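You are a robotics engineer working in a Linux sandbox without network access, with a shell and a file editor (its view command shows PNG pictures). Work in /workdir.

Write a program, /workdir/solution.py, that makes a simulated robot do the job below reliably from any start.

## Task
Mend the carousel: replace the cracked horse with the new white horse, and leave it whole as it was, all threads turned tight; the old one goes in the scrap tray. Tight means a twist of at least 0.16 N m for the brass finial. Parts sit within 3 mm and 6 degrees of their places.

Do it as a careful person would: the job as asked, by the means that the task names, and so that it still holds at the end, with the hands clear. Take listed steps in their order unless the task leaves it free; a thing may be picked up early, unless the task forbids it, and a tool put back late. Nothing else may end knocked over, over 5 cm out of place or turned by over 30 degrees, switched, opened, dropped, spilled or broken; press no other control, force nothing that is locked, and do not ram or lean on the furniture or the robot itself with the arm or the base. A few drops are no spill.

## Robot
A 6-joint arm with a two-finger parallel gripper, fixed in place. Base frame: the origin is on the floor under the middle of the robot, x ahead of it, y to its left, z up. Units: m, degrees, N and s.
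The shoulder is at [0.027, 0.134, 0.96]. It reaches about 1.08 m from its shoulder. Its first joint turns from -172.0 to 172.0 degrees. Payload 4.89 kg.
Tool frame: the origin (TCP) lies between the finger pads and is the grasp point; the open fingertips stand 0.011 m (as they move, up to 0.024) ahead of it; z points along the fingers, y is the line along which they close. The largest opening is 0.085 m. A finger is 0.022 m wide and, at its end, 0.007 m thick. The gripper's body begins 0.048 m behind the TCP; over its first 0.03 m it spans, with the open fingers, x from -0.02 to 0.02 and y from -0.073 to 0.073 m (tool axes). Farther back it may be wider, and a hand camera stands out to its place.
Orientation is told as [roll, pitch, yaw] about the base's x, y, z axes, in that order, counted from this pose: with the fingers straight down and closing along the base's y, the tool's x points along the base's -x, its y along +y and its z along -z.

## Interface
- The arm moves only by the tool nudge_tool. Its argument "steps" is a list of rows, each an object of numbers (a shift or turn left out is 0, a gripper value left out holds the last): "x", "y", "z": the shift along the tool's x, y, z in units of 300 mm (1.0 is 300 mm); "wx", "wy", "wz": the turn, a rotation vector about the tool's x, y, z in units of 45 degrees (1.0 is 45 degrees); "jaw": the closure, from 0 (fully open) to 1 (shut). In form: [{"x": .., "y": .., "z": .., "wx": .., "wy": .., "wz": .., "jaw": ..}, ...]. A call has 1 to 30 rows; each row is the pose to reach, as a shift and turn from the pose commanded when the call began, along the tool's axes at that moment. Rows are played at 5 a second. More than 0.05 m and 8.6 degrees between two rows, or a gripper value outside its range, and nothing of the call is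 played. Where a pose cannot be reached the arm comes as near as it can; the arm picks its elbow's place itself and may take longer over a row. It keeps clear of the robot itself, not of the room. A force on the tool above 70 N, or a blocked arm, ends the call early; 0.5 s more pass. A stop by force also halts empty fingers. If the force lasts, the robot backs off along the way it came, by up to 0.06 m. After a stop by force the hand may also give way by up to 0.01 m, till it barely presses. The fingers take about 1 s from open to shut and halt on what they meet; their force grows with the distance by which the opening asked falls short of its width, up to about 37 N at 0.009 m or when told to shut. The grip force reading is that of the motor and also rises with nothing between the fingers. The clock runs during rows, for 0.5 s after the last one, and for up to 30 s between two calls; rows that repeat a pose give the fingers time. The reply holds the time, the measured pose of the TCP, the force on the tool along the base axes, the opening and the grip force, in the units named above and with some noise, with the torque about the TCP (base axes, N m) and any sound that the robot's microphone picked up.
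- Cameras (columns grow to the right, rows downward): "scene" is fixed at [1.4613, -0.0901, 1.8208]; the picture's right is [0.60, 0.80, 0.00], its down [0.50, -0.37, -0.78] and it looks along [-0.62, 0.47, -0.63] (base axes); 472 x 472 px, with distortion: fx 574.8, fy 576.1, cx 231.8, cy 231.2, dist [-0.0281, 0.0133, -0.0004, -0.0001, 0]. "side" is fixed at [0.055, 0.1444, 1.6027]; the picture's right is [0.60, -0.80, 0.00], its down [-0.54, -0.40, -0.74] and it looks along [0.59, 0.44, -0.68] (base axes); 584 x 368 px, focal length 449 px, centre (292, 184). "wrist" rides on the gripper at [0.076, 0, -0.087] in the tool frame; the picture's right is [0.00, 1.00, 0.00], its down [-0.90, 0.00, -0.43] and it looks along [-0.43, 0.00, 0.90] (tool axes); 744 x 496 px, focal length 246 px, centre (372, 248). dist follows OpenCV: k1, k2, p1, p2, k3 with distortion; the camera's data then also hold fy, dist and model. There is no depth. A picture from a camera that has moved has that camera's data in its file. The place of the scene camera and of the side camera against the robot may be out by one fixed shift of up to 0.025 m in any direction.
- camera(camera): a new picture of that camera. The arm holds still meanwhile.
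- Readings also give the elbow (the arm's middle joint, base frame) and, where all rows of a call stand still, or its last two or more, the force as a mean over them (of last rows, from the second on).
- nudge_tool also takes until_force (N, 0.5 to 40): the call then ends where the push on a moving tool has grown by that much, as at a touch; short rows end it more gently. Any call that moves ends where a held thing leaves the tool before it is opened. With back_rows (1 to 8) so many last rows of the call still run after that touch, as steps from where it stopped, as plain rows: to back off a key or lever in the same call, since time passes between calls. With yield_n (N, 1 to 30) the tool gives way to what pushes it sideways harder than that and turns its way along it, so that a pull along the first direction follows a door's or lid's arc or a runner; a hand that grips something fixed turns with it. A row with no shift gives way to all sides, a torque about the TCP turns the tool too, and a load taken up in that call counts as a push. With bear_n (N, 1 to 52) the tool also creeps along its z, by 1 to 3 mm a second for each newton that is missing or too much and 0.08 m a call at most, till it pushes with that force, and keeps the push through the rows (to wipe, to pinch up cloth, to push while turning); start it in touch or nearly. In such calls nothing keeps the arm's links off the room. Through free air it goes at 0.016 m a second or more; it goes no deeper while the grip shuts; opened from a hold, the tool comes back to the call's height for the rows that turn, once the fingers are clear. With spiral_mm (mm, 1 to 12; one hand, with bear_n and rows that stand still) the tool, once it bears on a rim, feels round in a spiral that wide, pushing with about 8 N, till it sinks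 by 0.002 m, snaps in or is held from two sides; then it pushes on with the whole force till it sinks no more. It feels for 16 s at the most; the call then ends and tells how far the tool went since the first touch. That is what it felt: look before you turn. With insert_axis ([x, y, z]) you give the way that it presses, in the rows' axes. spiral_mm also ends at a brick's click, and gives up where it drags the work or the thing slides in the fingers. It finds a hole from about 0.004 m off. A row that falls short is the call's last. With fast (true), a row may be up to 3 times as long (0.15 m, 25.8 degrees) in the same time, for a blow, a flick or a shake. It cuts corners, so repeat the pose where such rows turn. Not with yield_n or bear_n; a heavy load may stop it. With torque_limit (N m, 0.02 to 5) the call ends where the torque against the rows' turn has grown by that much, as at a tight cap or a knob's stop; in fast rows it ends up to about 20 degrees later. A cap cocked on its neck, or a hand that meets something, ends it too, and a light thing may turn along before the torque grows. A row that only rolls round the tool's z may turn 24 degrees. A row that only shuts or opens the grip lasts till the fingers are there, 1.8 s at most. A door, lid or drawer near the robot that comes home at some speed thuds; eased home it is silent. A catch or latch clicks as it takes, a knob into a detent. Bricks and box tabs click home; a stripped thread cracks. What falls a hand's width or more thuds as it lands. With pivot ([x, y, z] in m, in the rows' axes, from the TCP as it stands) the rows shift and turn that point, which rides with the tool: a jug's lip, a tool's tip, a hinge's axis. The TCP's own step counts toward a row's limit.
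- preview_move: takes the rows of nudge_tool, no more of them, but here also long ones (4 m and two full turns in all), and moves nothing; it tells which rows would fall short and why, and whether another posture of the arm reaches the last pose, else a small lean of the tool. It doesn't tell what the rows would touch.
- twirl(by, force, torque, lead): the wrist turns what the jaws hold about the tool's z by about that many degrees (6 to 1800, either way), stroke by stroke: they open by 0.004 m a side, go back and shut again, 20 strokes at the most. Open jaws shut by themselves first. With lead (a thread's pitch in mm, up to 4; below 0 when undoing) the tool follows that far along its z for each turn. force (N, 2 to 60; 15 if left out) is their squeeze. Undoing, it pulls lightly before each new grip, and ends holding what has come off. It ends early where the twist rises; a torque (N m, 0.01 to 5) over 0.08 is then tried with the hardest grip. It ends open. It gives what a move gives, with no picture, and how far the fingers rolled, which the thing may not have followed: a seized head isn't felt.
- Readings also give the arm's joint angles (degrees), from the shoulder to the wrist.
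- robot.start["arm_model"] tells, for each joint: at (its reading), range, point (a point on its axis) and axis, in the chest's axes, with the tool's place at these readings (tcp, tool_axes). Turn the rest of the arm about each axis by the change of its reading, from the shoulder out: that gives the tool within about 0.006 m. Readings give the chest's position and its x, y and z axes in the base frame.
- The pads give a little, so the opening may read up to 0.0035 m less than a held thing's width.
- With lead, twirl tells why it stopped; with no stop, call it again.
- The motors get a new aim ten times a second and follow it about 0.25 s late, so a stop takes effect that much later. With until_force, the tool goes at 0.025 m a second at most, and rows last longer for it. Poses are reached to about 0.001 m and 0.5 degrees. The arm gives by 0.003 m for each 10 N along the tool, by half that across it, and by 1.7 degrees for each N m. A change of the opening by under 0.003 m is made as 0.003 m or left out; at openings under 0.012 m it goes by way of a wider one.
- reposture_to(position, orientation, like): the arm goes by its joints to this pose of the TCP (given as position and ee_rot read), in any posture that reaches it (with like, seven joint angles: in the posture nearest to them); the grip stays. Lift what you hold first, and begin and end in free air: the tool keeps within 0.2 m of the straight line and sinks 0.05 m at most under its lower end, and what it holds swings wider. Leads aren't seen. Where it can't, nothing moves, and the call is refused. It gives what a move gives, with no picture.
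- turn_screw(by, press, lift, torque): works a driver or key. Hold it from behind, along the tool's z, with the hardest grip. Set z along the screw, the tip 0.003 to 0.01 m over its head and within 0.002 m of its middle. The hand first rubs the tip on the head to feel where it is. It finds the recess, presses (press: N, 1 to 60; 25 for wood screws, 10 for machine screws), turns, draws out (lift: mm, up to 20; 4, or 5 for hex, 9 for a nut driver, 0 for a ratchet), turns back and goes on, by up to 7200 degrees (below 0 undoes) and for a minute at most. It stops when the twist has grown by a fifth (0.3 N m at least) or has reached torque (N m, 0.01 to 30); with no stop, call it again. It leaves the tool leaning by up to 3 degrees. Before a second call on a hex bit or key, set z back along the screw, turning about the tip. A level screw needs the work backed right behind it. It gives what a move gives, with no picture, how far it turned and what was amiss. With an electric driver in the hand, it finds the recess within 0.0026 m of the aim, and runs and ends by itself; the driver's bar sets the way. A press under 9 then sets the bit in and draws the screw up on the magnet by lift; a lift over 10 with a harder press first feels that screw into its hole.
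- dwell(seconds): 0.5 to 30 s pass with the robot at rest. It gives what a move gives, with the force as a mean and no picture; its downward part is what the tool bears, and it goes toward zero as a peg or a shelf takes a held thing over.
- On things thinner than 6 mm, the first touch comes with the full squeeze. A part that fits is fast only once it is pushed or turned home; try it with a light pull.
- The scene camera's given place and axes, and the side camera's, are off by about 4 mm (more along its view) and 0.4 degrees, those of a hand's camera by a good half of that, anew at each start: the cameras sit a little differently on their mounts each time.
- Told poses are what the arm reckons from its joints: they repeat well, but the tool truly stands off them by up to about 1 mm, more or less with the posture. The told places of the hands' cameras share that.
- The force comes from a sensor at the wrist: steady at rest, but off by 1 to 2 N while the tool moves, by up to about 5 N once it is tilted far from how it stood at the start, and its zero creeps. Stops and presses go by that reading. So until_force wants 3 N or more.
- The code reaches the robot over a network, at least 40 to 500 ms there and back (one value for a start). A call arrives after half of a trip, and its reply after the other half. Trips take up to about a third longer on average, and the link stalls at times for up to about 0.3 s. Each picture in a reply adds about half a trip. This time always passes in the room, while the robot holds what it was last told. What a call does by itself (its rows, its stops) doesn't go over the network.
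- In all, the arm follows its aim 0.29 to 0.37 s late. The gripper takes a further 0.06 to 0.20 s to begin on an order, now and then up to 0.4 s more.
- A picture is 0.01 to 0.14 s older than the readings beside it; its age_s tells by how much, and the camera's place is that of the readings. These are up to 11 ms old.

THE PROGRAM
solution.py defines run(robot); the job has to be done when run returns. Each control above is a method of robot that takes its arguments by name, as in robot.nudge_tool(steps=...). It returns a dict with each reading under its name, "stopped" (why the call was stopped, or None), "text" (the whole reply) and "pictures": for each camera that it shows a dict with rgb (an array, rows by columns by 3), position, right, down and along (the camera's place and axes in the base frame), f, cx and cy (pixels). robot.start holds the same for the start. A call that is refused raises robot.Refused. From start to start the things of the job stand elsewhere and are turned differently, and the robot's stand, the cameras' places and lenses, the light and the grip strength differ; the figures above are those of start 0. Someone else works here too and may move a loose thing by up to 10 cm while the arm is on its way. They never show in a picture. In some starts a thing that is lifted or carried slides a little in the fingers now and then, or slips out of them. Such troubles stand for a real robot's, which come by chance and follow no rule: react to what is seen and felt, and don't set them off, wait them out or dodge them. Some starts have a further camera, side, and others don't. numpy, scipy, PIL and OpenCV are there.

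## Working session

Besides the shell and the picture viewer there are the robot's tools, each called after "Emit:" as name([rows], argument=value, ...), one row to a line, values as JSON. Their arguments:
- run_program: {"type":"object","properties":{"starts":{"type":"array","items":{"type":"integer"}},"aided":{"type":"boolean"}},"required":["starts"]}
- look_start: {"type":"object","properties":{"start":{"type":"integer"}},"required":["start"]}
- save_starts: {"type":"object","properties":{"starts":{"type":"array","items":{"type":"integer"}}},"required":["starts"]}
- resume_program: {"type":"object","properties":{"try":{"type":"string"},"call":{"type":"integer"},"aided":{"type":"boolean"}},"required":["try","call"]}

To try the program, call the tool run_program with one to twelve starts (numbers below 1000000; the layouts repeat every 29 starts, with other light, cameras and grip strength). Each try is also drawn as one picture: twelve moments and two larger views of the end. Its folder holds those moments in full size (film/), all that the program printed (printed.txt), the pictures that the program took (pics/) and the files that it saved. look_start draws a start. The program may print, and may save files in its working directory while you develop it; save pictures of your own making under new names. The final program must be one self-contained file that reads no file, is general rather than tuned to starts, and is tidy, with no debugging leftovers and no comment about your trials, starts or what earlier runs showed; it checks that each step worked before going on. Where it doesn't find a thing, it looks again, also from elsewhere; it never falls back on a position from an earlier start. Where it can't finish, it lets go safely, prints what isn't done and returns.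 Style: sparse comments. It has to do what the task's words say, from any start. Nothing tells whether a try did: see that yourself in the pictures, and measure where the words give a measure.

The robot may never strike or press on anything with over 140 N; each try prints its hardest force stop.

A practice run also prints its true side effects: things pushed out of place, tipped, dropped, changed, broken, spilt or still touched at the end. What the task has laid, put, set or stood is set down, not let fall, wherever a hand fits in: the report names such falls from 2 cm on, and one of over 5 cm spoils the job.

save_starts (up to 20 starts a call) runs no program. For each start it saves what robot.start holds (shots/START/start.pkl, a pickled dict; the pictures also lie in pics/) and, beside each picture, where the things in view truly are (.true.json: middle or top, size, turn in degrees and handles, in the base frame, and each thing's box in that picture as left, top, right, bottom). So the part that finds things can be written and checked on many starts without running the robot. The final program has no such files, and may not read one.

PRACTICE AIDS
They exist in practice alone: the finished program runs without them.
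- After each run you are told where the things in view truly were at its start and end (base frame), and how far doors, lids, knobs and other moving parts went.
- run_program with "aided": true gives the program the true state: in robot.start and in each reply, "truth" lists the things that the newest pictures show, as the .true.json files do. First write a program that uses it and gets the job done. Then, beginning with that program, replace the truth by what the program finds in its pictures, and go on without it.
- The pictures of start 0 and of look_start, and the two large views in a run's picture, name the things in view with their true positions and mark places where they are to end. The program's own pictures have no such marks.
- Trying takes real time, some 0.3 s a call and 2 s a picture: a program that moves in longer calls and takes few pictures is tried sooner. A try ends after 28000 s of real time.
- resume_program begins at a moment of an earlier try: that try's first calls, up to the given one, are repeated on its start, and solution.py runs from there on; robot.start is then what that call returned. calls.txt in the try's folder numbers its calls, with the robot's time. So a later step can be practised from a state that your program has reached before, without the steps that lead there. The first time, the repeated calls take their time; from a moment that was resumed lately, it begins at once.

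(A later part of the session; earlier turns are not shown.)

Emit:
run_program(starts=[9,19,21,22,24,13,4,2], aided=true)

```text
start 9: the program ran to its end; ended at 598 s after 301 calls; force stops 0; side effects: none; picture: runs/019_start9/film.png
truly, at the start (base frame, m): carousel base middle [0.522, 0.709, 0.899], turned 23.0 degrees; white horse middle [0.74, 0.655, 0.855], turned -22.0 degrees; white horse middle [0.568, 0.73, 0.891], turned 113.0 degrees; white horse middle [0.476, 0.689, 0.891], turned -67.0 degrees; striped canopy middle [0.522, 0.709, 0.961], turned 23.0 degrees; brass finial middle [0.522, 0.709, 1.004], turned 23.0 degrees; cracked horse middle [0.542, 0.664, 0.891], turned 23.0 degrees; scrap tray top [0.305, 0.715, 0.804], turned 0.0 degrees
truly, at the end (base frame, m): carousel base middle [0.522, 0.711, 0.899], turned 22.0 degrees; white horse middle [0.542, 0.664, 0.891], turned 22.0 degrees; white horse middle [0.567, 0.73, 0.891], turned 112.0 degrees; white horse middle [0.476, 0.691, 0.891], turned -68.0 degrees; striped canopy middle [0.522, 0.711, 0.961], turned 22.0 degrees; brass finial middle [0.522, 0.711, 1.004], turned -39.0 degrees; cracked horse middle [0.295, 0.723, 0.811], turned -138.0 degrees; scrap tray top [0.307, 0.712, 0.804], turned 0.0 degrees; scrap tray middle [0.307, 0.712, 0.817], turned 0.0 degrees
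truly, parts that move: top wrapping sideboard drawer slides from 0 (shut) to 308 (open) mm: 0 at the start, 0 to 0 on the way, 0 at the end; middle wrapping sideboard drawer slides from 0 (shut) to 308 (open) mm: 0 at the start, 0 to 0 on the way, 0 at the end
 [0.5224, 0.7099, 1.0156] [-0.1, 0.1, -28.3] F[-1.6, -3.3, 0.8] T0.04 w0.0249 g16 q6 76  
  #291 567.3 screw_on.regrip.jaws [0.5224, 0.7098, 1.0156] [-0.1, 0.1, -28.4] F[0.13, 0.6, 0.56] T0.01 w0.0340 g0 q6 76  
  #292 570.3 screw_on.regrip.roll [0.5229, 0.7105, 1.0155] [-0.3, -0.1, -152.5] F[0.3, -0.3, 0.7] T0.01 w0.0340 g0 q6 -160  
  #293 571.7 screw_on.regrip.jaws [0.5232, 0.71, 1.0154] [-0.2, -0.1, -152.5] F[0.7, -0.98, 0.67] T0.01 w0.0253 g16 q6 -160  
  #294 574.0 screw_on.roll [0.5228, 0.7097, 1.0153] [0.0, 0.0, 164.4] F[-0.3, -0.9, -0.2] T-0.07 w0.0243 g16 q6 -117 stopped in row 7: the torque grew by the amount asked 
  #295 575.4 screw_on.regrip.jaws [0.5228, 0.7097, 1.0153] [0.0, 0.0, 165.0] F[0.05, -0.07, -0.21] T0.02 w0.0340 g0 q6 -117  
  #296 577.2 screw_on.regrip.roll [0.5229, 0.7097, 1.0155] [-0.1, 0.0, 89.9] F[0.3, 0.3, 0.7] T0.01 w0.0340 g0 q6 -42  
  #297 578.6 screw_on.regrip.jaws [0.5225, 0.7095, 1.0158] [0.0, 0.0, 89.9] F[-0.72, -0.02, 0.52] T0.01 w0.0253 g34 q6 -42  
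  #298 591.9 screw_on.twirl [0.5225, 0.7095, 1.0158] [0.0, 0.0, 66.8] F[1.16, 0.43, 0.21] T0.01 w0.0388 g0 q6 -19 the twist at the wrist rose to the torque asked for ['fingers rolled: 8.0', 'strokes: 2']
  #299 593.6 screw_on.release.jaws [0.5225, 0.7095, 1.0158] [0.0, 0.0, 66.8] F[1.22, 0.43, 0.23] T0.01 w0.0416 g0 q6 -19  
  #300 595.2 screw_on.release.go [0.5226, 0.7096, 1.0452] [0.0, 0.0, 66.8] F[0.0, 0.1, 0.1] T0.02 w0.0420 g0 q6 -19  
  #301 597.6 finish.travel.go [0.4572, 0.6093, 1.1699] [-0.2, -0.2, 77.0] F[0.2, 0.7, 0.2] T0.00 w0.0420 g0 q6 -31  
The carousel is mended.
CPU 18
------------------------------------------------------------------------------------------------------------------------------------------------------------------------------------------------------------------------------------------------------------------------------------------------------------------------------------------------------------------------------------------------------------------------------------------------------------------------------------------------------------------------------------------------------------------------------------------------------------------------------------------------------------------------------------------------------------------------------------------------------------------------------------------------------------------------------------------------------------------------------------------------------------------------------------

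start 19: the program ran to its end; ended at 460 s after 245 calls; force stops 0; side effects: none; picture: runs/019_start19/film.png
truly, at the start (base frame, m): carousel base middle [0.622, 0.593, 0.899], turned -30.0 degrees; white horse middle [0.858, 0.477, 0.855], turned -5.0 degrees; white horse middle [0.666, 0.569, 0.891], turned 60.0 degrees; white horse middle [0.646, 0.637, 0.891], turned 150.0 degrees; white horse middle [0.578, 0.617, 0.891], turned -120.0 degrees; striped canopy middle [0.622, 0.593, 0.961], turned -30.0 degrees; brass finial middle [0.622, 0.593, 1.004], turned -30.0 degrees; cracked horse middle [0.598, 0.549, 0.891], turned -30.0 degrees; scrap tray top [0.405, 0.515, 0.804], turned 0.0 degrees; scrap tray middle [0.405, 0.515, 0.817], turned 0.0 degrees; tissue box middle [0.148, 0.579, 0.836], turned 18.0 degrees
truly, at the end (base frame, m): carousel base middle [0.622, 0.593, 0.899], turned -30.0 degrees; white horse middle [0.598, 0.549, 0.891], turned -30.0 degrees; white horse middle [0.666, 0.569, 0.891], turned 60.0 degrees; white horse middle [0.646, 0.637, 0.891], turned 150.0 degrees; white horse middle [0.578, 0.617, 0.891], turned -120.0 degrees; striped canopy middle [0.623, 0.593, 0.961], turned -30.0 degrees; brass finial middle [0.622, 0.593, 1.004], turned 157.0 degrees; cracked horse middle [0.4, 0.531, 0.811], turned -173.0 degrees; scrap tray top [0.405, 0.514, 0.804], turned 0.0 degrees; scrap tray middle [0.405, 0.514, 0.817], turned 0.0 degrees
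truly, parts that move: top wrapping sideboard drawer slides from 0 (shut) to 308 (open) mm: 0 at the start, 0 to 0 on the way, 0 at the end; middle wrapping sideboard drawer slides from 0 (shut) to 308 (open) mm: 0 at the start, 0 to 0 on the way, 0 at the end
28, 1.0149] [-0.3, 0.0, -162.6] F[-0.53, 0.59, 0.15] T0.03 w0.0249 g16 q6 -160  
  #235 434.5 screw_on.roll [0.6222, 0.5925, 1.0148] [-0.3, 0.1, 151.0] F[-0.6, 0.6, 0.3] T-0.14 w0.0249 g15 q6 -114 stopped in row 8: the torque grew by the amount asked 
  #236 435.7 screw_on.regrip.jaws [0.6222, 0.5925, 1.0148] [-0.3, 0.0, 152.0] F[-0.45, 0.24, 0.11] T0.00 w0.0339 g0 q6 -115  
  #237 437.2 screw_on.regrip.roll [0.6222, 0.5925, 1.0151] [-0.2, -0.3, 89.9] F[-0.5, 0.2, 0.2] T0.01 w0.0339 g0 q6 -53  
  #238 438.4 screw_on.regrip.settle.go [0.6225, 0.5927, 1.0139] [-0.2, -0.2, 90.0] F[-0.6, 0.4, 0.3] T0.01 w0.0339 g0 q6 -53  
  #239 439.5 screw_on.regrip.settle.go [0.6225, 0.5928, 1.0138] [0.0, 0.2, 90.0] F[-0.4, 0.2, 0.0] T0.01 w0.0339 g0 q6 -53  
  #240 440.7 screw_on.regrip.settle.go [0.6223, 0.5925, 1.0151] [0.0, 0.2, 90.0] F[-0.4, 0.5, 0.0] T-0.01 w0.0339 g0 q6 -53  
  #241 442.0 screw_on.regrip.jaws [0.622, 0.5925, 1.0151] [0.1, 0.2, 90.0] F[-1.18, 0.23, 0.04] T0.00 w0.0243 g34 q6 -53  
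  #242 454.4 screw_on.twirl [0.6219, 0.5924, 1.0152] [0.1, 0.2, 82.7] F[-0.48, 0.47, 0.28] T0.00 w0.0381 g0 q6 -46 the twist at the wrist rose to the torque asked for ['fingers rolled: 0.0', 'strokes: 2']
  #243 456.0 screw_on.release.jaws [0.6219, 0.5924, 1.0152] [0.1, 0.2, 82.7] F[-0.47, 0.45, 0.27] T0.00 w0.0408 g0 q6 -46  
  #244 457.6 screw_on.release.go [0.622, 0.5927, 1.0451] [0.1, 0.2, 82.7] F[-0.3, 0.4, -0.4] T-0.01 w0.0408 g0 q6 -46  
  #245 459.9 finish.travel.go [0.5399, 0.5061, 1.1696] [-0.1, 0.1, 66.6] F[-0.4, 0.5, -0.1] T-0.02 w0.0408 g0 q6 -31  
The carousel is mended.
CPU 9
------------------------------------------------------------------------------------------------------------------------------------------------------------------------------------------------------------------------------------------------------------------------------------------------------------------------------------------------------------------------------------------------------------------------------------------------------------------------------------------------------------------------------------------------------------------------------------------------------------------------------------------------------------------------------------------------------------------------------------------------------------------------------------------------------------------------------------------------------------------------------------------------------------------------------------

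start 21: the program ran to its end; ended at 447 s after 241 calls; force stops 0; side effects: none; picture: runs/019_start21/film.png
truly, at the start (base frame, m): carousel base middle [0.514, 0.625, 0.899], turned 42.0 degrees; white horse middle [0.742, 0.531, 0.855], turned -29.0 degrees; white horse middle [0.55, 0.66, 0.891], turned 132.0 degrees; white horse middle [0.479, 0.662, 0.891], turned -138.0 degrees; white horse middle [0.477, 0.591, 0.891], turned -48.0 degrees; striped canopy middle [0.514, 0.625, 0.961], turned 42.0 degrees; brass finial middle [0.514, 0.625, 1.004], turned 42.0 degrees; cracked horse middle [0.548, 0.589, 0.891], turned 42.0 degrees; scrap tray top [0.305, 0.565, 0.804], turned 0.0 degrees
truly, at the end (base frame, m): carousel base middle [0.514, 0.625, 0.899], turned 42.0 degrees; white horse middle [0.548, 0.589, 0.891], turned 42.0 degrees; white horse middle [0.55, 0.66, 0.891], turned 132.0 degrees; white horse middle [0.479, 0.662, 0.891], turned -138.0 degrees; white horse middle [0.477, 0.591, 0.891], turned -48.0 degrees; striped canopy middle [0.514, 0.625, 0.961], turned 42.0 degrees; brass finial middle [0.514, 0.625, 1.004], turned -131.0 degrees; cracked horse middle [0.296, 0.556, 0.811], turned -42.0 degrees; scrap tray top [0.305, 0.565, 0.804], turned 0.0 degrees; scrap tray middle [0.305, 0.565, 0.817], turned 0.0 degrees
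truly, parts that move: top wrapping sideboard drawer slides from 0 (shut) to 308 (open) mm: 0 at the start, 0 to 0 on the way, 0 at the end; middle wrapping sideboard drawer slides from 0 (shut) to 308 (open) mm: 0 at the start, 0 to 0 on the way, 0 at the end
 of base, trunk or arm so far: 34 N']
  #234 424.5 screw_on.roll [0.5144, 0.6253, 1.0155] [-0.1, 0.0, 170.6] F[0.4, 0.8, -0.2] T-0.03 w0.0245 g8 q6 -127 stopped in row 5: the torque grew by the amount asked ['hardest press of base, trunk or arm so far: 34 N']
  #235 425.8 screw_on.regrip.jaws [0.5144, 0.6253, 1.0155] [-0.1, 0.0, 170.7] F[0.18, 0.61, -0.36] T0.00 w0.0344 g0 q6 -127  ['hardest press of base, trunk or arm so far: 34 N']
  #236 427.5 screw_on.regrip.roll [0.5144, 0.6252, 1.0154] [-0.1, -0.1, 90.0] F[-0.1, 0.7, 0.0] T0.01 w0.0344 g0 q6 -46  ['hardest press of base, trunk or arm so far: 34 N']
  #237 428.9 screw_on.regrip.jaws [0.5139, 0.6252, 1.0154] [-0.1, -0.1, 90.1] F[-0.98, 0.81, 0.21] T0.00 w0.0251 g31 q6 -46  ['hardest press of base, trunk or arm so far: 34 N']
  #238 442.1 screw_on.twirl [0.5139, 0.6252, 1.0154] [0.0, -0.1, 64.6] F[-0.41, 0.49, 0.68] T0.00 w0.0381 g0 q6 -21 the twist at the wrist rose to the torque asked for ['hardest press of base, trunk or arm so far: 34 N', 'fingers rolled: 9.0', 'strokes: 2']
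  #239 443.6 screw_on.release.jaws [0.5139, 0.6252, 1.0154] [0.0, -0.1, 64.6] F[-0.38, 0.47, 0.67] T0.00 w0.0409 g0 q6 -21  ['hardest press of base, trunk or arm so far: 34 N']
  #240 444.9 screw_on.release.go [0.5139, 0.6253, 1.0454] [0.0, -0.1, 64.6] F[-0.4, 0.8, -0.1] T-0.01 w0.0409 g0 q6 -21  ['hardest press of base, trunk or arm so far: 34 N']
  #241 447.2 finish.travel.go [0.4436, 0.5285, 1.1699] [-0.2, 0.0, 74.0] F[0.1, 0.5, -0.2] T0.00 w0.0409 g0 q6 -32  ['hardest press of base, trunk or arm so far: 34 N']
The carousel is mended.
CPU 10
------------------------------------------------------------------------------------------------------------------------------------------------------------------------------------------------------------------------------------------------------------------------------------------------------------------------------------------------------------------------------------------------------------------------------------------------------------------------------------------------------------------------------------------------------------------------------------------------------------------------------------------------------------------------------------------------------------------------------------------------------------------------------------------------------------------------------------------------------------------------------------------------------------------------------------

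start 22: the program ran to its end; ended at 310 s after 198 calls; force stops 0; side effects: none; picture: runs/019_start22/film.png
truly, at the start (base frame, m): carousel base middle [0.614, 0.634, 0.899], turned -37.0 degrees; white horse middle [0.81, 0.533, 0.855], turned 18.0 degrees; white horse middle [0.654, 0.604, 0.891], turned 53.0 degrees; white horse middle [0.643, 0.674, 0.891], turned 143.0 degrees; white horse middle [0.574, 0.663, 0.891], turned -127.0 degrees; striped canopy middle [0.614, 0.634, 0.961], turned -37.0 degrees; brass finial middle [0.614, 0.634, 1.004], turned -37.0 degrees; cracked horse middle [0.584, 0.593, 0.891], turned -37.0 degrees; scrap tray top [0.405, 0.565, 0.804], turned 0.0 degrees; scrap tray middle [0.405, 0.565, 0.817], turned 0.0 degrees; tissue box middle [0.149, 0.629, 0.836], turned 18.0 degrees
truly, at the end (base frame, m): carousel base middle [0.614, 0.634, 0.899], turned -37.0 degrees; white horse middle [0.585, 0.593, 0.891], turned -38.0 degrees; white horse middle [0.654, 0.604, 0.891], turned 53.0 degrees; white horse middle [0.643, 0.674, 0.891], turned 143.0 degrees; white horse middle [0.574, 0.663, 0.891], turned -127.0 degrees; striped canopy middle [0.492, 0.774, 0.831], turned 138.0 degrees; brass finial middle [0.339, 0.705, 0.815], turned 162.0 degrees; cracked horse middle [0.4, 0.568, 0.811], turned -117.0 degrees; scrap tray top [0.405, 0.565, 0.804], turned 0.0 degrees; scrap tray middle [0.405, 0.565, 0.817], turned 0.0 degrees
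truly, parts that move: top wrapping sideboard drawer slides from 0 (shut) to 308 (open) mm: 0 at the start, 0 to 0 on the way, 0 at the end; middle wrapping sideboard drawer slides from 0 (shut) to 308 (open) mm: 0 at the start, 0 to 0 on the way, 0 at the end
el.go [0.535, 0.5433, 1.1702] [0.1, 0.0, 68.8] F[-0.5, -0.3, 0.8] T0.02 w0.0851 g0 q6 -31  
LOOK v44 #186 297.8 close_canopy.take_canopy.search [0.535, 0.5433, 1.1702] [0.1, 0.0, 68.8]
SPOT canopy v44 NOT FOUND  TRUE [0.492, 0.774, 0.831] yaw 138.0 tilt 144 z [0.746, 0.915]
  #187 299.9 close_canopy.take_canopy.search.travel.go [0.399, 0.6607, 1.1694] [-0.2, 0.2, 82.9] F[-0.1, -0.3, 0.4] T0.01 w0.0851 g0 q6 -30  
LOOK v45 #188 299.9 close_canopy.take_canopy.search [0.399, 0.6607, 1.1694] [-0.2, 0.2, 82.9]
SPOT canopy v45 NOT FOUND  TRUE [0.492, 0.774, 0.831] yaw 138.0 tilt 144 z [0.746, 0.915]
  #189 303.0 close_canopy.take_canopy.search.travel.go [0.6574, 0.4093, 1.1695] [-0.1, -0.2, 54.5] F[-0.3, 0.1, 0.2] T0.01 w0.0851 g0 q6 -31  
LOOK v46 #190 303.0 close_canopy.take_canopy.search [0.6574, 0.4093, 1.1695] [-0.1, -0.2, 54.5]
SPOT canopy v46 NOT FOUND  TRUE [0.492, 0.774, 0.831] yaw 138.0 tilt 144 z [0.746, 0.915]
  #191 305.3 close_canopy.take_canopy.search.travel.go [0.4688, 0.468, 1.2605] [0.0, 0.2, 68.7] F[-0.4, 0.2, 0.1] T0.01 w0.0851 g0 q6 -32  
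LOOK v47 #192 305.3 close_canopy.take_canopy.search [0.4688, 0.468, 1.2605] [0.0, 0.2, 68.7]
SPOT canopy v47 NOT FOUND  TRUE [0.492, 0.774, 0.831] yaw 138.0 tilt 144 z [0.746, 0.915]
Could not put the canopy back: the canopy is not found.
  #193 308.0 recover.feel [0.4691, 0.4679, 1.2603] [0.0, 0.2, 68.7] F[-0.4, 0.08, 0.08] T0.00 w0.0851 g0 q6 -32  
  #194 309.7 finish.travel.go [0.5352, 0.5429, 1.17] [0.0, 0.0, 68.7] F[-0.5, -0.4, 0.6] T0.00 w0.0851 g0 q6 -31  
Not done: put the canopy back; screw the finial tight.
CPU 9
------------------------------------------------------------------------------------------------------------------------------------------------------------------------------------------------------------------------------------------------------------------------------------------------------------------------------------------------------------------------------------------------------------------------------------------------------------------------------------------------------------------------------------------------------------------------------------------------------------------------------------------------------------------------------------------------------------------------------------------------------------------------------------------------------------------------------------------------------------------------------------------------------------------------------------

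start 24: the program ran to its end; ended at 454 s after 247 calls; force stops 0; side effects: none; picture: runs/019_start24/film.png
truly, at the start (base frame, m): carousel base middle [0.6, 0.625, 0.899], turned 6.0 degrees; white horse middle [0.797, 0.559, 0.855], turned 28.0 degrees; white horse middle [0.649, 0.631, 0.891], turned 96.0 degrees; white horse middle [0.55, 0.619, 0.891], turned -84.0 degrees; striped canopy middle [0.6, 0.625, 0.961], turned 6.0 degrees; brass finial middle [0.6, 0.625, 1.004], turned 6.0 degrees; cracked horse middle [0.606, 0.575, 0.891], turned 6.0 degrees; scrap tray top [0.405, 0.615, 0.804], turned 0.0 degrees
truly, at the end (base frame, m): carousel base middle [0.6, 0.625, 0.899], turned 6.0 degrees; white horse middle [0.606, 0.576, 0.891], turned 6.0 degrees; white horse middle [0.649, 0.631, 0.891], turned 96.0 degrees; striped canopy middle [0.6, 0.624, 0.961], turned 6.0 degrees; brass finial middle [0.6, 0.625, 1.004], turned -172.0 degrees; cracked horse middle [0.394, 0.623, 0.811], turned -134.0 degrees; scrap tray top [0.406, 0.615, 0.804], turned 0.0 degrees; scrap tray middle [0.406, 0.615, 0.817], turned 0.0 degrees
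truly, parts that move: top wrapping sideboard drawer slides from 0 (shut) to 308 (open) mm: 0 at the start, 0 to 0 on the way, 0 at the end; middle wrapping sideboard drawer slides from 0 (shut) to 308 (open) mm: 0 at the start, 0 to 0 on the way, 0 at the end
, 1.015] [0.1, -0.2, -36.0] F[0.6, -0.2, -0.5] T-0.02 w0.0245 g10 q6 76  
  #237 426.2 screw_on.regrip.jaws [0.5998, 0.6248, 1.015] [0.2, -0.2, -36.0] F[0.38, -0.21, -0.51] T0.00 w0.0341 g0 q6 76  
  #238 429.1 screw_on.regrip.roll [0.6002, 0.6244, 1.0148] [0.0, -0.1, -160.3] F[0.7, -0.2, -0.2] T0.01 w0.0341 g0 q6 -160  
  #239 430.4 screw_on.regrip.jaws [0.6001, 0.6247, 1.015] [-0.4, 0.3, -160.3] F[0.44, 0.79, -0.05] T0.02 w0.0247 g12 q6 -160  
  #240 432.3 screw_on.roll [0.6001, 0.6246, 1.0149] [-0.2, 0.1, 157.4] F[0.5, -0.3, 0.3] T-0.02 w0.0247 g12 q6 -118 stopped in row 7: the torque grew by the amount asked 
  #241 433.6 screw_on.regrip.jaws [0.6001, 0.6246, 1.015] [-0.2, 0.1, 157.5] F[0.8, 0.05, -0.32] T0.01 w0.0343 g0 q6 -118  
  #242 435.1 screw_on.regrip.roll [0.6001, 0.6246, 1.0151] [-0.2, 0.2, 90.2] F[0.6, -0.1, -0.1] T0.01 w0.0343 g0 q6 -50  
  #243 436.4 screw_on.regrip.jaws [0.5997, 0.6245, 1.0154] [-0.4, -0.3, 90.3] F[-0.15, -0.27, -0.09] T0.02 w0.0252 g38 q6 -50  
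  #244 448.9 screw_on.twirl [0.5997, 0.6246, 1.0155] [-0.3, -0.3, 82.3] F[0.79, -0.7, -0.87] T0.01 w0.0379 g0 q6 -42 the twist at the wrist rose to the torque asked for ['fingers rolled: 0.0', 'strokes: 2']
  #245 450.5 screw_on.release.jaws [0.5997, 0.6246, 1.0155] [-0.3, -0.3, 82.3] F[0.78, -0.71, -0.85] T0.00 w0.0408 g0 q6 -42  
  #246 451.8 screw_on.release.go [0.5997, 0.6245, 1.0452] [-0.3, -0.3, 82.3] F[1.0, -0.1, -1.0] T-0.01 w0.0408 g0 q6 -42  
  #247 454.1 finish.travel.go [0.521, 0.5342, 1.1698] [-0.3, 0.1, 69.2] F[0.8, 0.7, -0.9] T0.00 w0.0408 g0 q6 -31  
The carousel is mended.
CPU 10
------------------------------------------------------------------------------------------------------------------------------------------------------------------------------------------------------------------------------------------------------------------------------------------------------------------------------------------------------------------------------------------------------------------------------------------------------------------------------------------------------------------------------------------------------------------------------------------------------------------------------------------------------------------------------------------------------------------------------------------------------------------------------------------------------------------------------------------------------------------------------------------------------------------------------------

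start 13: the program ran to its end; ended at 522 s after 248 calls; force stops 0; side effects: none; picture: runs/019_start13/film.png
truly, at the start (base frame, m): carousel base middle [0.448, 0.727, 0.899], turned -7.0 degrees; white horse middle [0.651, 0.511, 0.855], turned -18.0 degrees; white horse middle [0.498, 0.721, 0.891], turned 83.0 degrees; white horse middle [0.399, 0.732, 0.891], turned -97.0 degrees; striped canopy middle [0.448, 0.727, 0.961], turned -7.0 degrees; brass finial middle [0.448, 0.727, 1.004], turned -7.0 degrees; cracked horse middle [0.443, 0.677, 0.891], turned -7.0 degrees; scrap tray top [0.255, 0.565, 0.804], turned 0.0 degrees
truly, at the end (base frame, m): carousel base middle [0.449, 0.727, 0.899], turned -8.0 degrees; white horse middle [0.443, 0.677, 0.891], turned -7.0 degrees; white horse middle [0.499, 0.722, 0.891], turned 82.0 degrees; white horse middle [0.399, 0.733, 0.891], turned -98.0 degrees; striped canopy middle [0.449, 0.728, 0.961], turned -7.0 degrees; brass finial middle [0.449, 0.727, 1.004], turned -178.0 degrees; cracked horse middle [0.252, 0.57, 0.811], turned -167.0 degrees; scrap tray top [0.254, 0.563, 0.804], turned -1.0 degrees; scrap tray middle [0.254, 0.563, 0.817], turned -1.0 degrees
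truly, parts that move: top wrapping sideboard drawer slides from 0 (shut) to 308 (open) mm: 0 at the start, 0 to 0 on the way, 0 at the end; middle wrapping sideboard drawer slides from 0 (shut) to 308 (open) mm: 0 at the start, 0 to 0 on the way, 0 at the end
137] [0.0, 0.2, -28.3] F[-1.07, 0.93, 0.06] T0.01 w0.0341 g0 q6 81  
  #238 493.6 screw_on.regrip.roll [0.4506, 0.7269, 1.0138] [-0.1, 0.0, -152.2] F[0.0, -0.2, -0.1] T0.01 w0.0341 g0 q6 -155  
  #239 495.0 screw_on.regrip.jaws [0.4505, 0.7272, 1.0139] [-0.2, 0.0, -152.2] F[-0.3, 0.67, -0.09] T0.03 w0.0247 g13 q6 -155  
  #240 497.0 screw_on.roll [0.4504, 0.7267, 1.0138] [-0.3, 0.1, 170.8] F[-0.5, 0.3, 0.0] T0.00 w0.0247 g13 q6 -118 stopped in row 6: the torque grew by the amount asked 
  #241 498.3 screw_on.regrip.jaws [0.4504, 0.7267, 1.0138] [-0.3, 0.1, 171.5] F[-0.64, 0.52, 0.48] T0.00 w0.0343 g0 q6 -119  
  #242 500.3 screw_on.regrip.roll [0.4502, 0.7266, 1.0134] [-0.3, -0.4, 90.0] F[-0.3, -0.8, 0.7] T0.02 w0.0343 g0 q6 -38  
  #243 501.6 screw_on.regrip.settle.go [0.4504, 0.7269, 1.0146] [0.0, 0.0, 90.1] F[-0.2, -0.1, -0.8] T0.00 w0.0343 g0 q6 -38  
  #244 503.2 screw_on.regrip.jaws [0.4499, 0.7268, 1.0146] [0.1, 0.0, 90.1] F[-1.52, -0.54, -0.09] T0.00 w0.0252 g40 q6 -38  
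  #245 516.0 screw_on.twirl [0.4497, 0.7268, 1.0147] [0.0, -0.1, 78.5] F[-0.05, -0.15, -0.16] T0.00 w0.0377 g0 q6 -26 the twist at the wrist rose to the torque asked for ['fingers rolled: 0.0', 'strokes: 2']
  #246 517.2 screw_on.release.jaws [0.4497, 0.7268, 1.0147] [0.0, -0.1, 78.5] F[-0.07, -0.14, -0.16] T-0.01 w0.0408 g0 q6 -26  
  #247 518.7 screw_on.release.go [0.4498, 0.7271, 1.0446] [-0.1, -0.1, 78.5] F[-0.7, 0.0, -0.7] T-0.01 w0.0408 g0 q6 -26  
  #248 521.5 finish.travel.go [0.3935, 0.6211, 1.17] [0.2, 0.0, 81.8] F[-0.2, 0.0, -0.3] T0.00 w0.0408 g0 q6 -31  
The carousel is mended.
CPU 10
------------------------------------------------------------------------------------------------------------------------------------------------------------------------------------------------------------------------------------------------------------------------------------------------------------------------------------------------------------------------------------------------------------------------------------------------------------------------------------------------------------------------------------------------------------------------------------------------------------------------------------------------------------------------------------------------------------------------------------------------------------------------------------------------------------------------------------------------------------------------------------------------------------------------------------

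start 4: the program ran to its end; ended at 1106 s after 496 calls; force stops 0; side effects: none; picture: runs/019_start4/film.png
truly, at the start (base frame, m): carousel base middle [0.56, 0.641, 0.899], turned -15.0 degrees; white horse middle [0.738, 0.576, 0.855], turned -24.0 degrees; white horse middle [0.609, 0.629, 0.891], turned 75.0 degrees; white horse middle [0.512, 0.653, 0.891], turned -105.0 degrees; striped canopy middle [0.56, 0.641, 0.961], turned -15.0 degrees; brass finial middle [0.56, 0.641, 1.004], turned -15.0 degrees; cracked horse middle [0.549, 0.592, 0.891], turned -15.0 degrees; scrap tray top [0.355, 0.615, 0.804], turned 0.0 degrees
truly, at the end (base frame, m): carousel base middle [0.56, 0.641, 0.899], turned -15.0 degrees; white horse middle [0.549, 0.592, 0.891], turned -15.0 degrees; white horse middle [0.609, 0.629, 0.891], turned 75.0 degrees; white horse middle [0.512, 0.653, 0.891], turned -105.0 degrees; striped canopy middle [0.56, 0.64, 0.961], turned -15.0 degrees; brass finial middle [0.451, 0.745, 0.809], turned 160.0 degrees; cracked horse middle [0.343, 0.615, 0.811], turned -111.0 degrees; scrap tray top [0.356, 0.615, 0.804], turned 0.0 degrees; scrap tray middle [0.356, 0.615, 0.817], turned 0.0 degrees; wooden block middle [0.738, 0.576, 0.808], turned -24.0 degrees
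truly, parts that move: top wrapping sideboard drawer slides from 0 (shut) to 308 (open) mm: 0 at the start, 0 to 0 on the way, 0 at the end; middle wrapping sideboard drawer slides from 0 (shut) to 308 (open) mm: 0 at the start, 0 to 0 on the way, 0 at the end
9 g0 q6 -150  
LOOK v113 #488 1082.2 screw_on.bring_finial.stand_finial.locate.close_ups.look [0.2496, 0.6008, 0.9742] [-0.1, -29.9, -160.0]
  #489 1087.9 screw_on.bring_finial.stand_finial.locate.close_ups.travel.go [0.1872, 0.5208, 0.906] [0.0, -30.0, 119.8] F[0.6, 0.9, 0.6] T0.07 w0.0449 g0 q6 -68  
LOOK v114 #490 1087.9 screw_on.bring_finial.stand_finial.locate.close_ups.look [0.1872, 0.5208, 0.906] [0.0, -30.0, 119.8]
SIGHTINGS finial ['v112', 'v113', 'v114'] near [160. 568. 810.]   TRUE [0.451, 0.745, 0.809] yaw 160.0 tilt 123 z [0.786, 0.832]
  #491 1095.3 screw_on.bring_finial.stand_finial.locate.close_ups.travel.go [0.88, 0.5175, 0.9746] [0.0, -29.9, 32.4] F[-0.4, 0.2, 0.6] T-0.05 w0.0449 g0 q6 -8  
LOOK v115 #492 1095.3 screw_on.bring_finial.stand_finial.locate.close_ups.look [0.88, 0.5175, 0.9746] [0.0, -29.9, 32.4]
SIGHTINGS finial ['v115'] near [960. 568. 810.] 0.65 [852. 899. 843.] lean 80 course -95 | 0.56 [853. 902. 842.] lean 79 course -96  TRUE [0.451, 0.745, 0.809] yaw 160.0 tilt 123 z [0.786, 0.832]
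Could not screw the finial tight: the finial is not found.
  #493 1099.4 recover.feel [0.88, 0.5175, 0.9744] [0.0, -29.9, 32.4] F[-0.46, 0.12, 0.51] T-0.03 w0.0449 g0 q6 -8  
  #494 1100.5 recover.jaws [0.88, 0.5175, 0.9744] [0.0, -29.9, 32.4] F[-0.46, 0.13, 0.49] T-0.05 w0.0449 g0 q6 -8  
  #495 1102.2 recover.go [0.8802, 0.5176, 0.9943] [0.0, -29.9, 32.4] F[-0.5, -0.4, 0.1] T-0.03 w0.0449 g0 q6 -8  
  #496 1106.1 finish.travel.go [0.4861, 0.5466, 1.1695] [-0.1, 0.1, 71.8] F[0.5, 1.1, 0.3] T-0.02 w0.0449 g0 q6 -31  
Not done: screw the finial tight.
CPU 66
------------------------------------------------------------------------------------------------------------------------------------------------------------------------------------------------------------------------------------------------------------------------------------------------------------------------------------------------------------------------------------------------------------------------------------------------------------------------------------------------------------------------------------------------------------------------------------------------------------------------------------------------------------------------------------------------------------------------------------------------------------------------------------------------------------------------------------------------------------------------------------------------------------------------------------

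start 2: the program ran to its end; ended at 489 s after 250 calls; force stops 0; side effects: none; picture: runs/019_start2/film.png
truly, at the start (base frame, m): carousel base middle [0.567, 0.539, 0.899], turned 7.0 degrees; white horse middle [0.73, 0.474, 0.855], turned 33.0 degrees; white horse middle [0.616, 0.546, 0.891], turned 97.0 degrees; white horse middle [0.56, 0.589, 0.891], turned -173.0 degrees; white horse middle [0.517, 0.532, 0.891], turned -83.0 degrees; striped canopy middle [0.567, 0.539, 0.961], turned 7.0 degrees; brass finial middle [0.567, 0.539, 1.004], turned 7.0 degrees; cracked horse middle [0.574, 0.49, 0.891], turned 7.0 degrees; scrap tray top [0.355, 0.515, 0.804], turned 0.0 degrees; tissue box middle [0.098, 0.579, 0.836], turned 18.0 degrees
truly, at the end (base frame, m): carousel base middle [0.567, 0.539, 0.899], turned 7.0 degrees; white horse middle [0.574, 0.49, 0.891], turned 6.0 degrees; white horse middle [0.617, 0.546, 0.891], turned 97.0 degrees; white horse middle [0.518, 0.532, 0.891], turned -83.0 degrees; striped canopy middle [0.568, 0.539, 0.961], turned 7.0 degrees; brass finial middle [0.567, 0.539, 1.004], turned -160.0 degrees; cracked horse middle [0.349, 0.52, 0.811], turned -112.0 degrees; scrap tray top [0.358, 0.518, 0.804], turned 1.0 degrees; scrap tray middle [0.358, 0.518, 0.817], turned 1.0 degrees; wooden block middle [0.729, 0.473, 0.808], turned 33.0 degrees
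truly, parts that move: top wrapping sideboard drawer slides from 0 (shut) to 308 (open) mm: 0 at the start, 0 to 0 on the way, 0 at the end; middle wrapping sideboard drawer slides from 0 (shut) to 308 (open) mm: 0 at the start, 0 to 0 on the way, 0 at the end
] [0.0, 0.3, -39.8] F[-2.8, 1.1, 0.8] T0.00 w0.0253 g20 q6 76  
  #240 457.6 screw_on.regrip.jaws [0.5668, 0.5395, 1.0157] [0.1, -0.1, -39.6] F[-0.91, 0.46, 0.87] T0.00 w0.0344 g0 q6 76  
  #241 460.7 screw_on.regrip.roll [0.5676, 0.5391, 1.0154] [0.0, -0.1, -163.6] F[-0.5, -0.4, 0.2] T-0.01 w0.0344 g0 q6 -160  
  #242 462.6 screw_on.regrip.jaws [0.5676, 0.5393, 1.0155] [0.0, -0.1, -163.7] F[-0.52, -0.14, 0.42] T-0.02 w0.0248 g16 q6 -160  
  #243 464.3 screw_on.roll [0.5675, 0.539, 1.0154] [0.0, -0.1, 167.9] F[-0.5, -0.3, 0.1] T-0.10 w0.0243 g15 q6 -132 stopped in row 6: the torque grew by the amount asked 
  #244 465.7 screw_on.regrip.jaws [0.5675, 0.5391, 1.0154] [0.0, -0.1, 168.2] F[-0.17, -0.49, 0.22] T-0.01 w0.0339 g0 q6 -132  
  #245 467.6 screw_on.regrip.roll [0.5675, 0.5391, 1.0154] [-0.1, -0.1, 89.9] F[-0.2, 0.1, 0.5] T0.00 w0.0339 g0 q6 -54  
  #246 469.2 screw_on.regrip.jaws [0.5667, 0.5392, 1.0154] [0.0, -0.1, 89.9] F[-1.58, -0.06, 0.54] T-0.01 w0.0253 g42 q6 -54  
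  #247 482.7 screw_on.twirl [0.5668, 0.5394, 1.0154] [0.0, -0.2, 65.5] F[-0.54, -0.47, -0.08] T0.00 w0.0376 g0 q6 -29 the twist at the wrist rose to the torque asked for ['fingers rolled: 8.0', 'strokes: 2']
  #248 484.4 screw_on.release.jaws [0.5668, 0.5394, 1.0154] [0.0, -0.2, 65.5] F[-0.52, -0.49, -0.12] T0.00 w0.0408 g0 q6 -29  
  #249 486.1 screw_on.release.go [0.5665, 0.5393, 1.0455] [0.0, -0.2, 65.5] F[-0.6, -0.3, 0.8] T-0.03 w0.0408 g0 q6 -29  
  #250 488.5 finish.travel.go [0.4852, 0.4524, 1.1701] [-0.1, 0.1, 66.6] F[-0.1, -0.8, 0.4] T-0.01 w0.0408 g0 q6 -32  
The carousel is mended.
CPU 10
------------------------------------------------------------------------------------------------------------------------------------------------------------------------------------------------------------------------------------------------------------------------------------------------------------------------------------------------------------------------------------------------------------------------------------------------------------------------------------------------------------------------------------------------------------------------------------------------------------------------------------------------------------------------------------------------------------------------------------------------------------------------------------------------------------------------------------------------------------------------------------------------------------------------------------
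```

```bash
cd /workdir; cat > dev/ev.sh <<'E'
#!/bin/bash
# significant events of runs with this tag
for d in $(ls -d runs/$1_start${2:-*} | sort -t t -k3 -n); do echo "== $d $(tail -3 $d/printed.txt | head -2 | tr '\n' ' ' | cut -c1-100)"
grep -n -E "^Could not|^INJECT|^Traceback|Error|passed its limit|blocked" $d/printed.txt | grep -v "^[0-9]*:  #.*injected" | cut -c1-${W:-170} | head -${N:-12}
grep -n -m1 "hardest press" $d/printed.txt | cut -c1-220; done
E
chmod +x dev/ev.sh; dev/ev.sh 019
```

```text
== runs/019_start2 The carousel is mended. CPU 10 
== runs/019_start4 Not done: screw the finial tight. CPU 66 
244:Could not screw the finial tight: stopped in row 12: the held thing left the tool; the commanded pose is now the measured one.
313:Could not screw the finial tight: a pose is out of reach.
319:Could not screw the finial tight: a pose is out of reach.
449:Could not screw the finial tight: the finial does not stand up.
601:Could not screw the finial tight: the finial is not found.
== runs/019_start9 The carousel is mended. CPU 18 
246:Could not screw the finial tight: the finial is not in the fingers.
== runs/019_start13 The carousel is mended. CPU 10 
== runs/019_start19 The carousel is mended. CPU 9 
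== runs/019_start21 The carousel is mended. CPU 10 
141:  #110 190.4 scrap_old.lay.touch [0.3346, 0.6005, 0.834] [0.2, 54.4, 52.0] F[4.1, 1.0, -2.4] T-0.30 w0.0040 g26 q6 1  ['the forearm leant on something, up to 34 N', 'hardest press of base, trunk or arm so far: 34 N']
== runs/019_start22 Not done: put the canopy back; screw the finial tight. CPU 9 
202:Could not put the canopy back: stopped in row 12: the held thing left the tool; the commanded pose is now the measured one.
219:Could not put the canopy back: the canopy is not found.
233:Could not put the canopy back: the canopy is not found.
247:Could not put the canopy back: the canopy is not found.
261:Could not put the canopy back: the canopy is not found.
== runs/019_start24 The carousel is mended. CPU 10 
```

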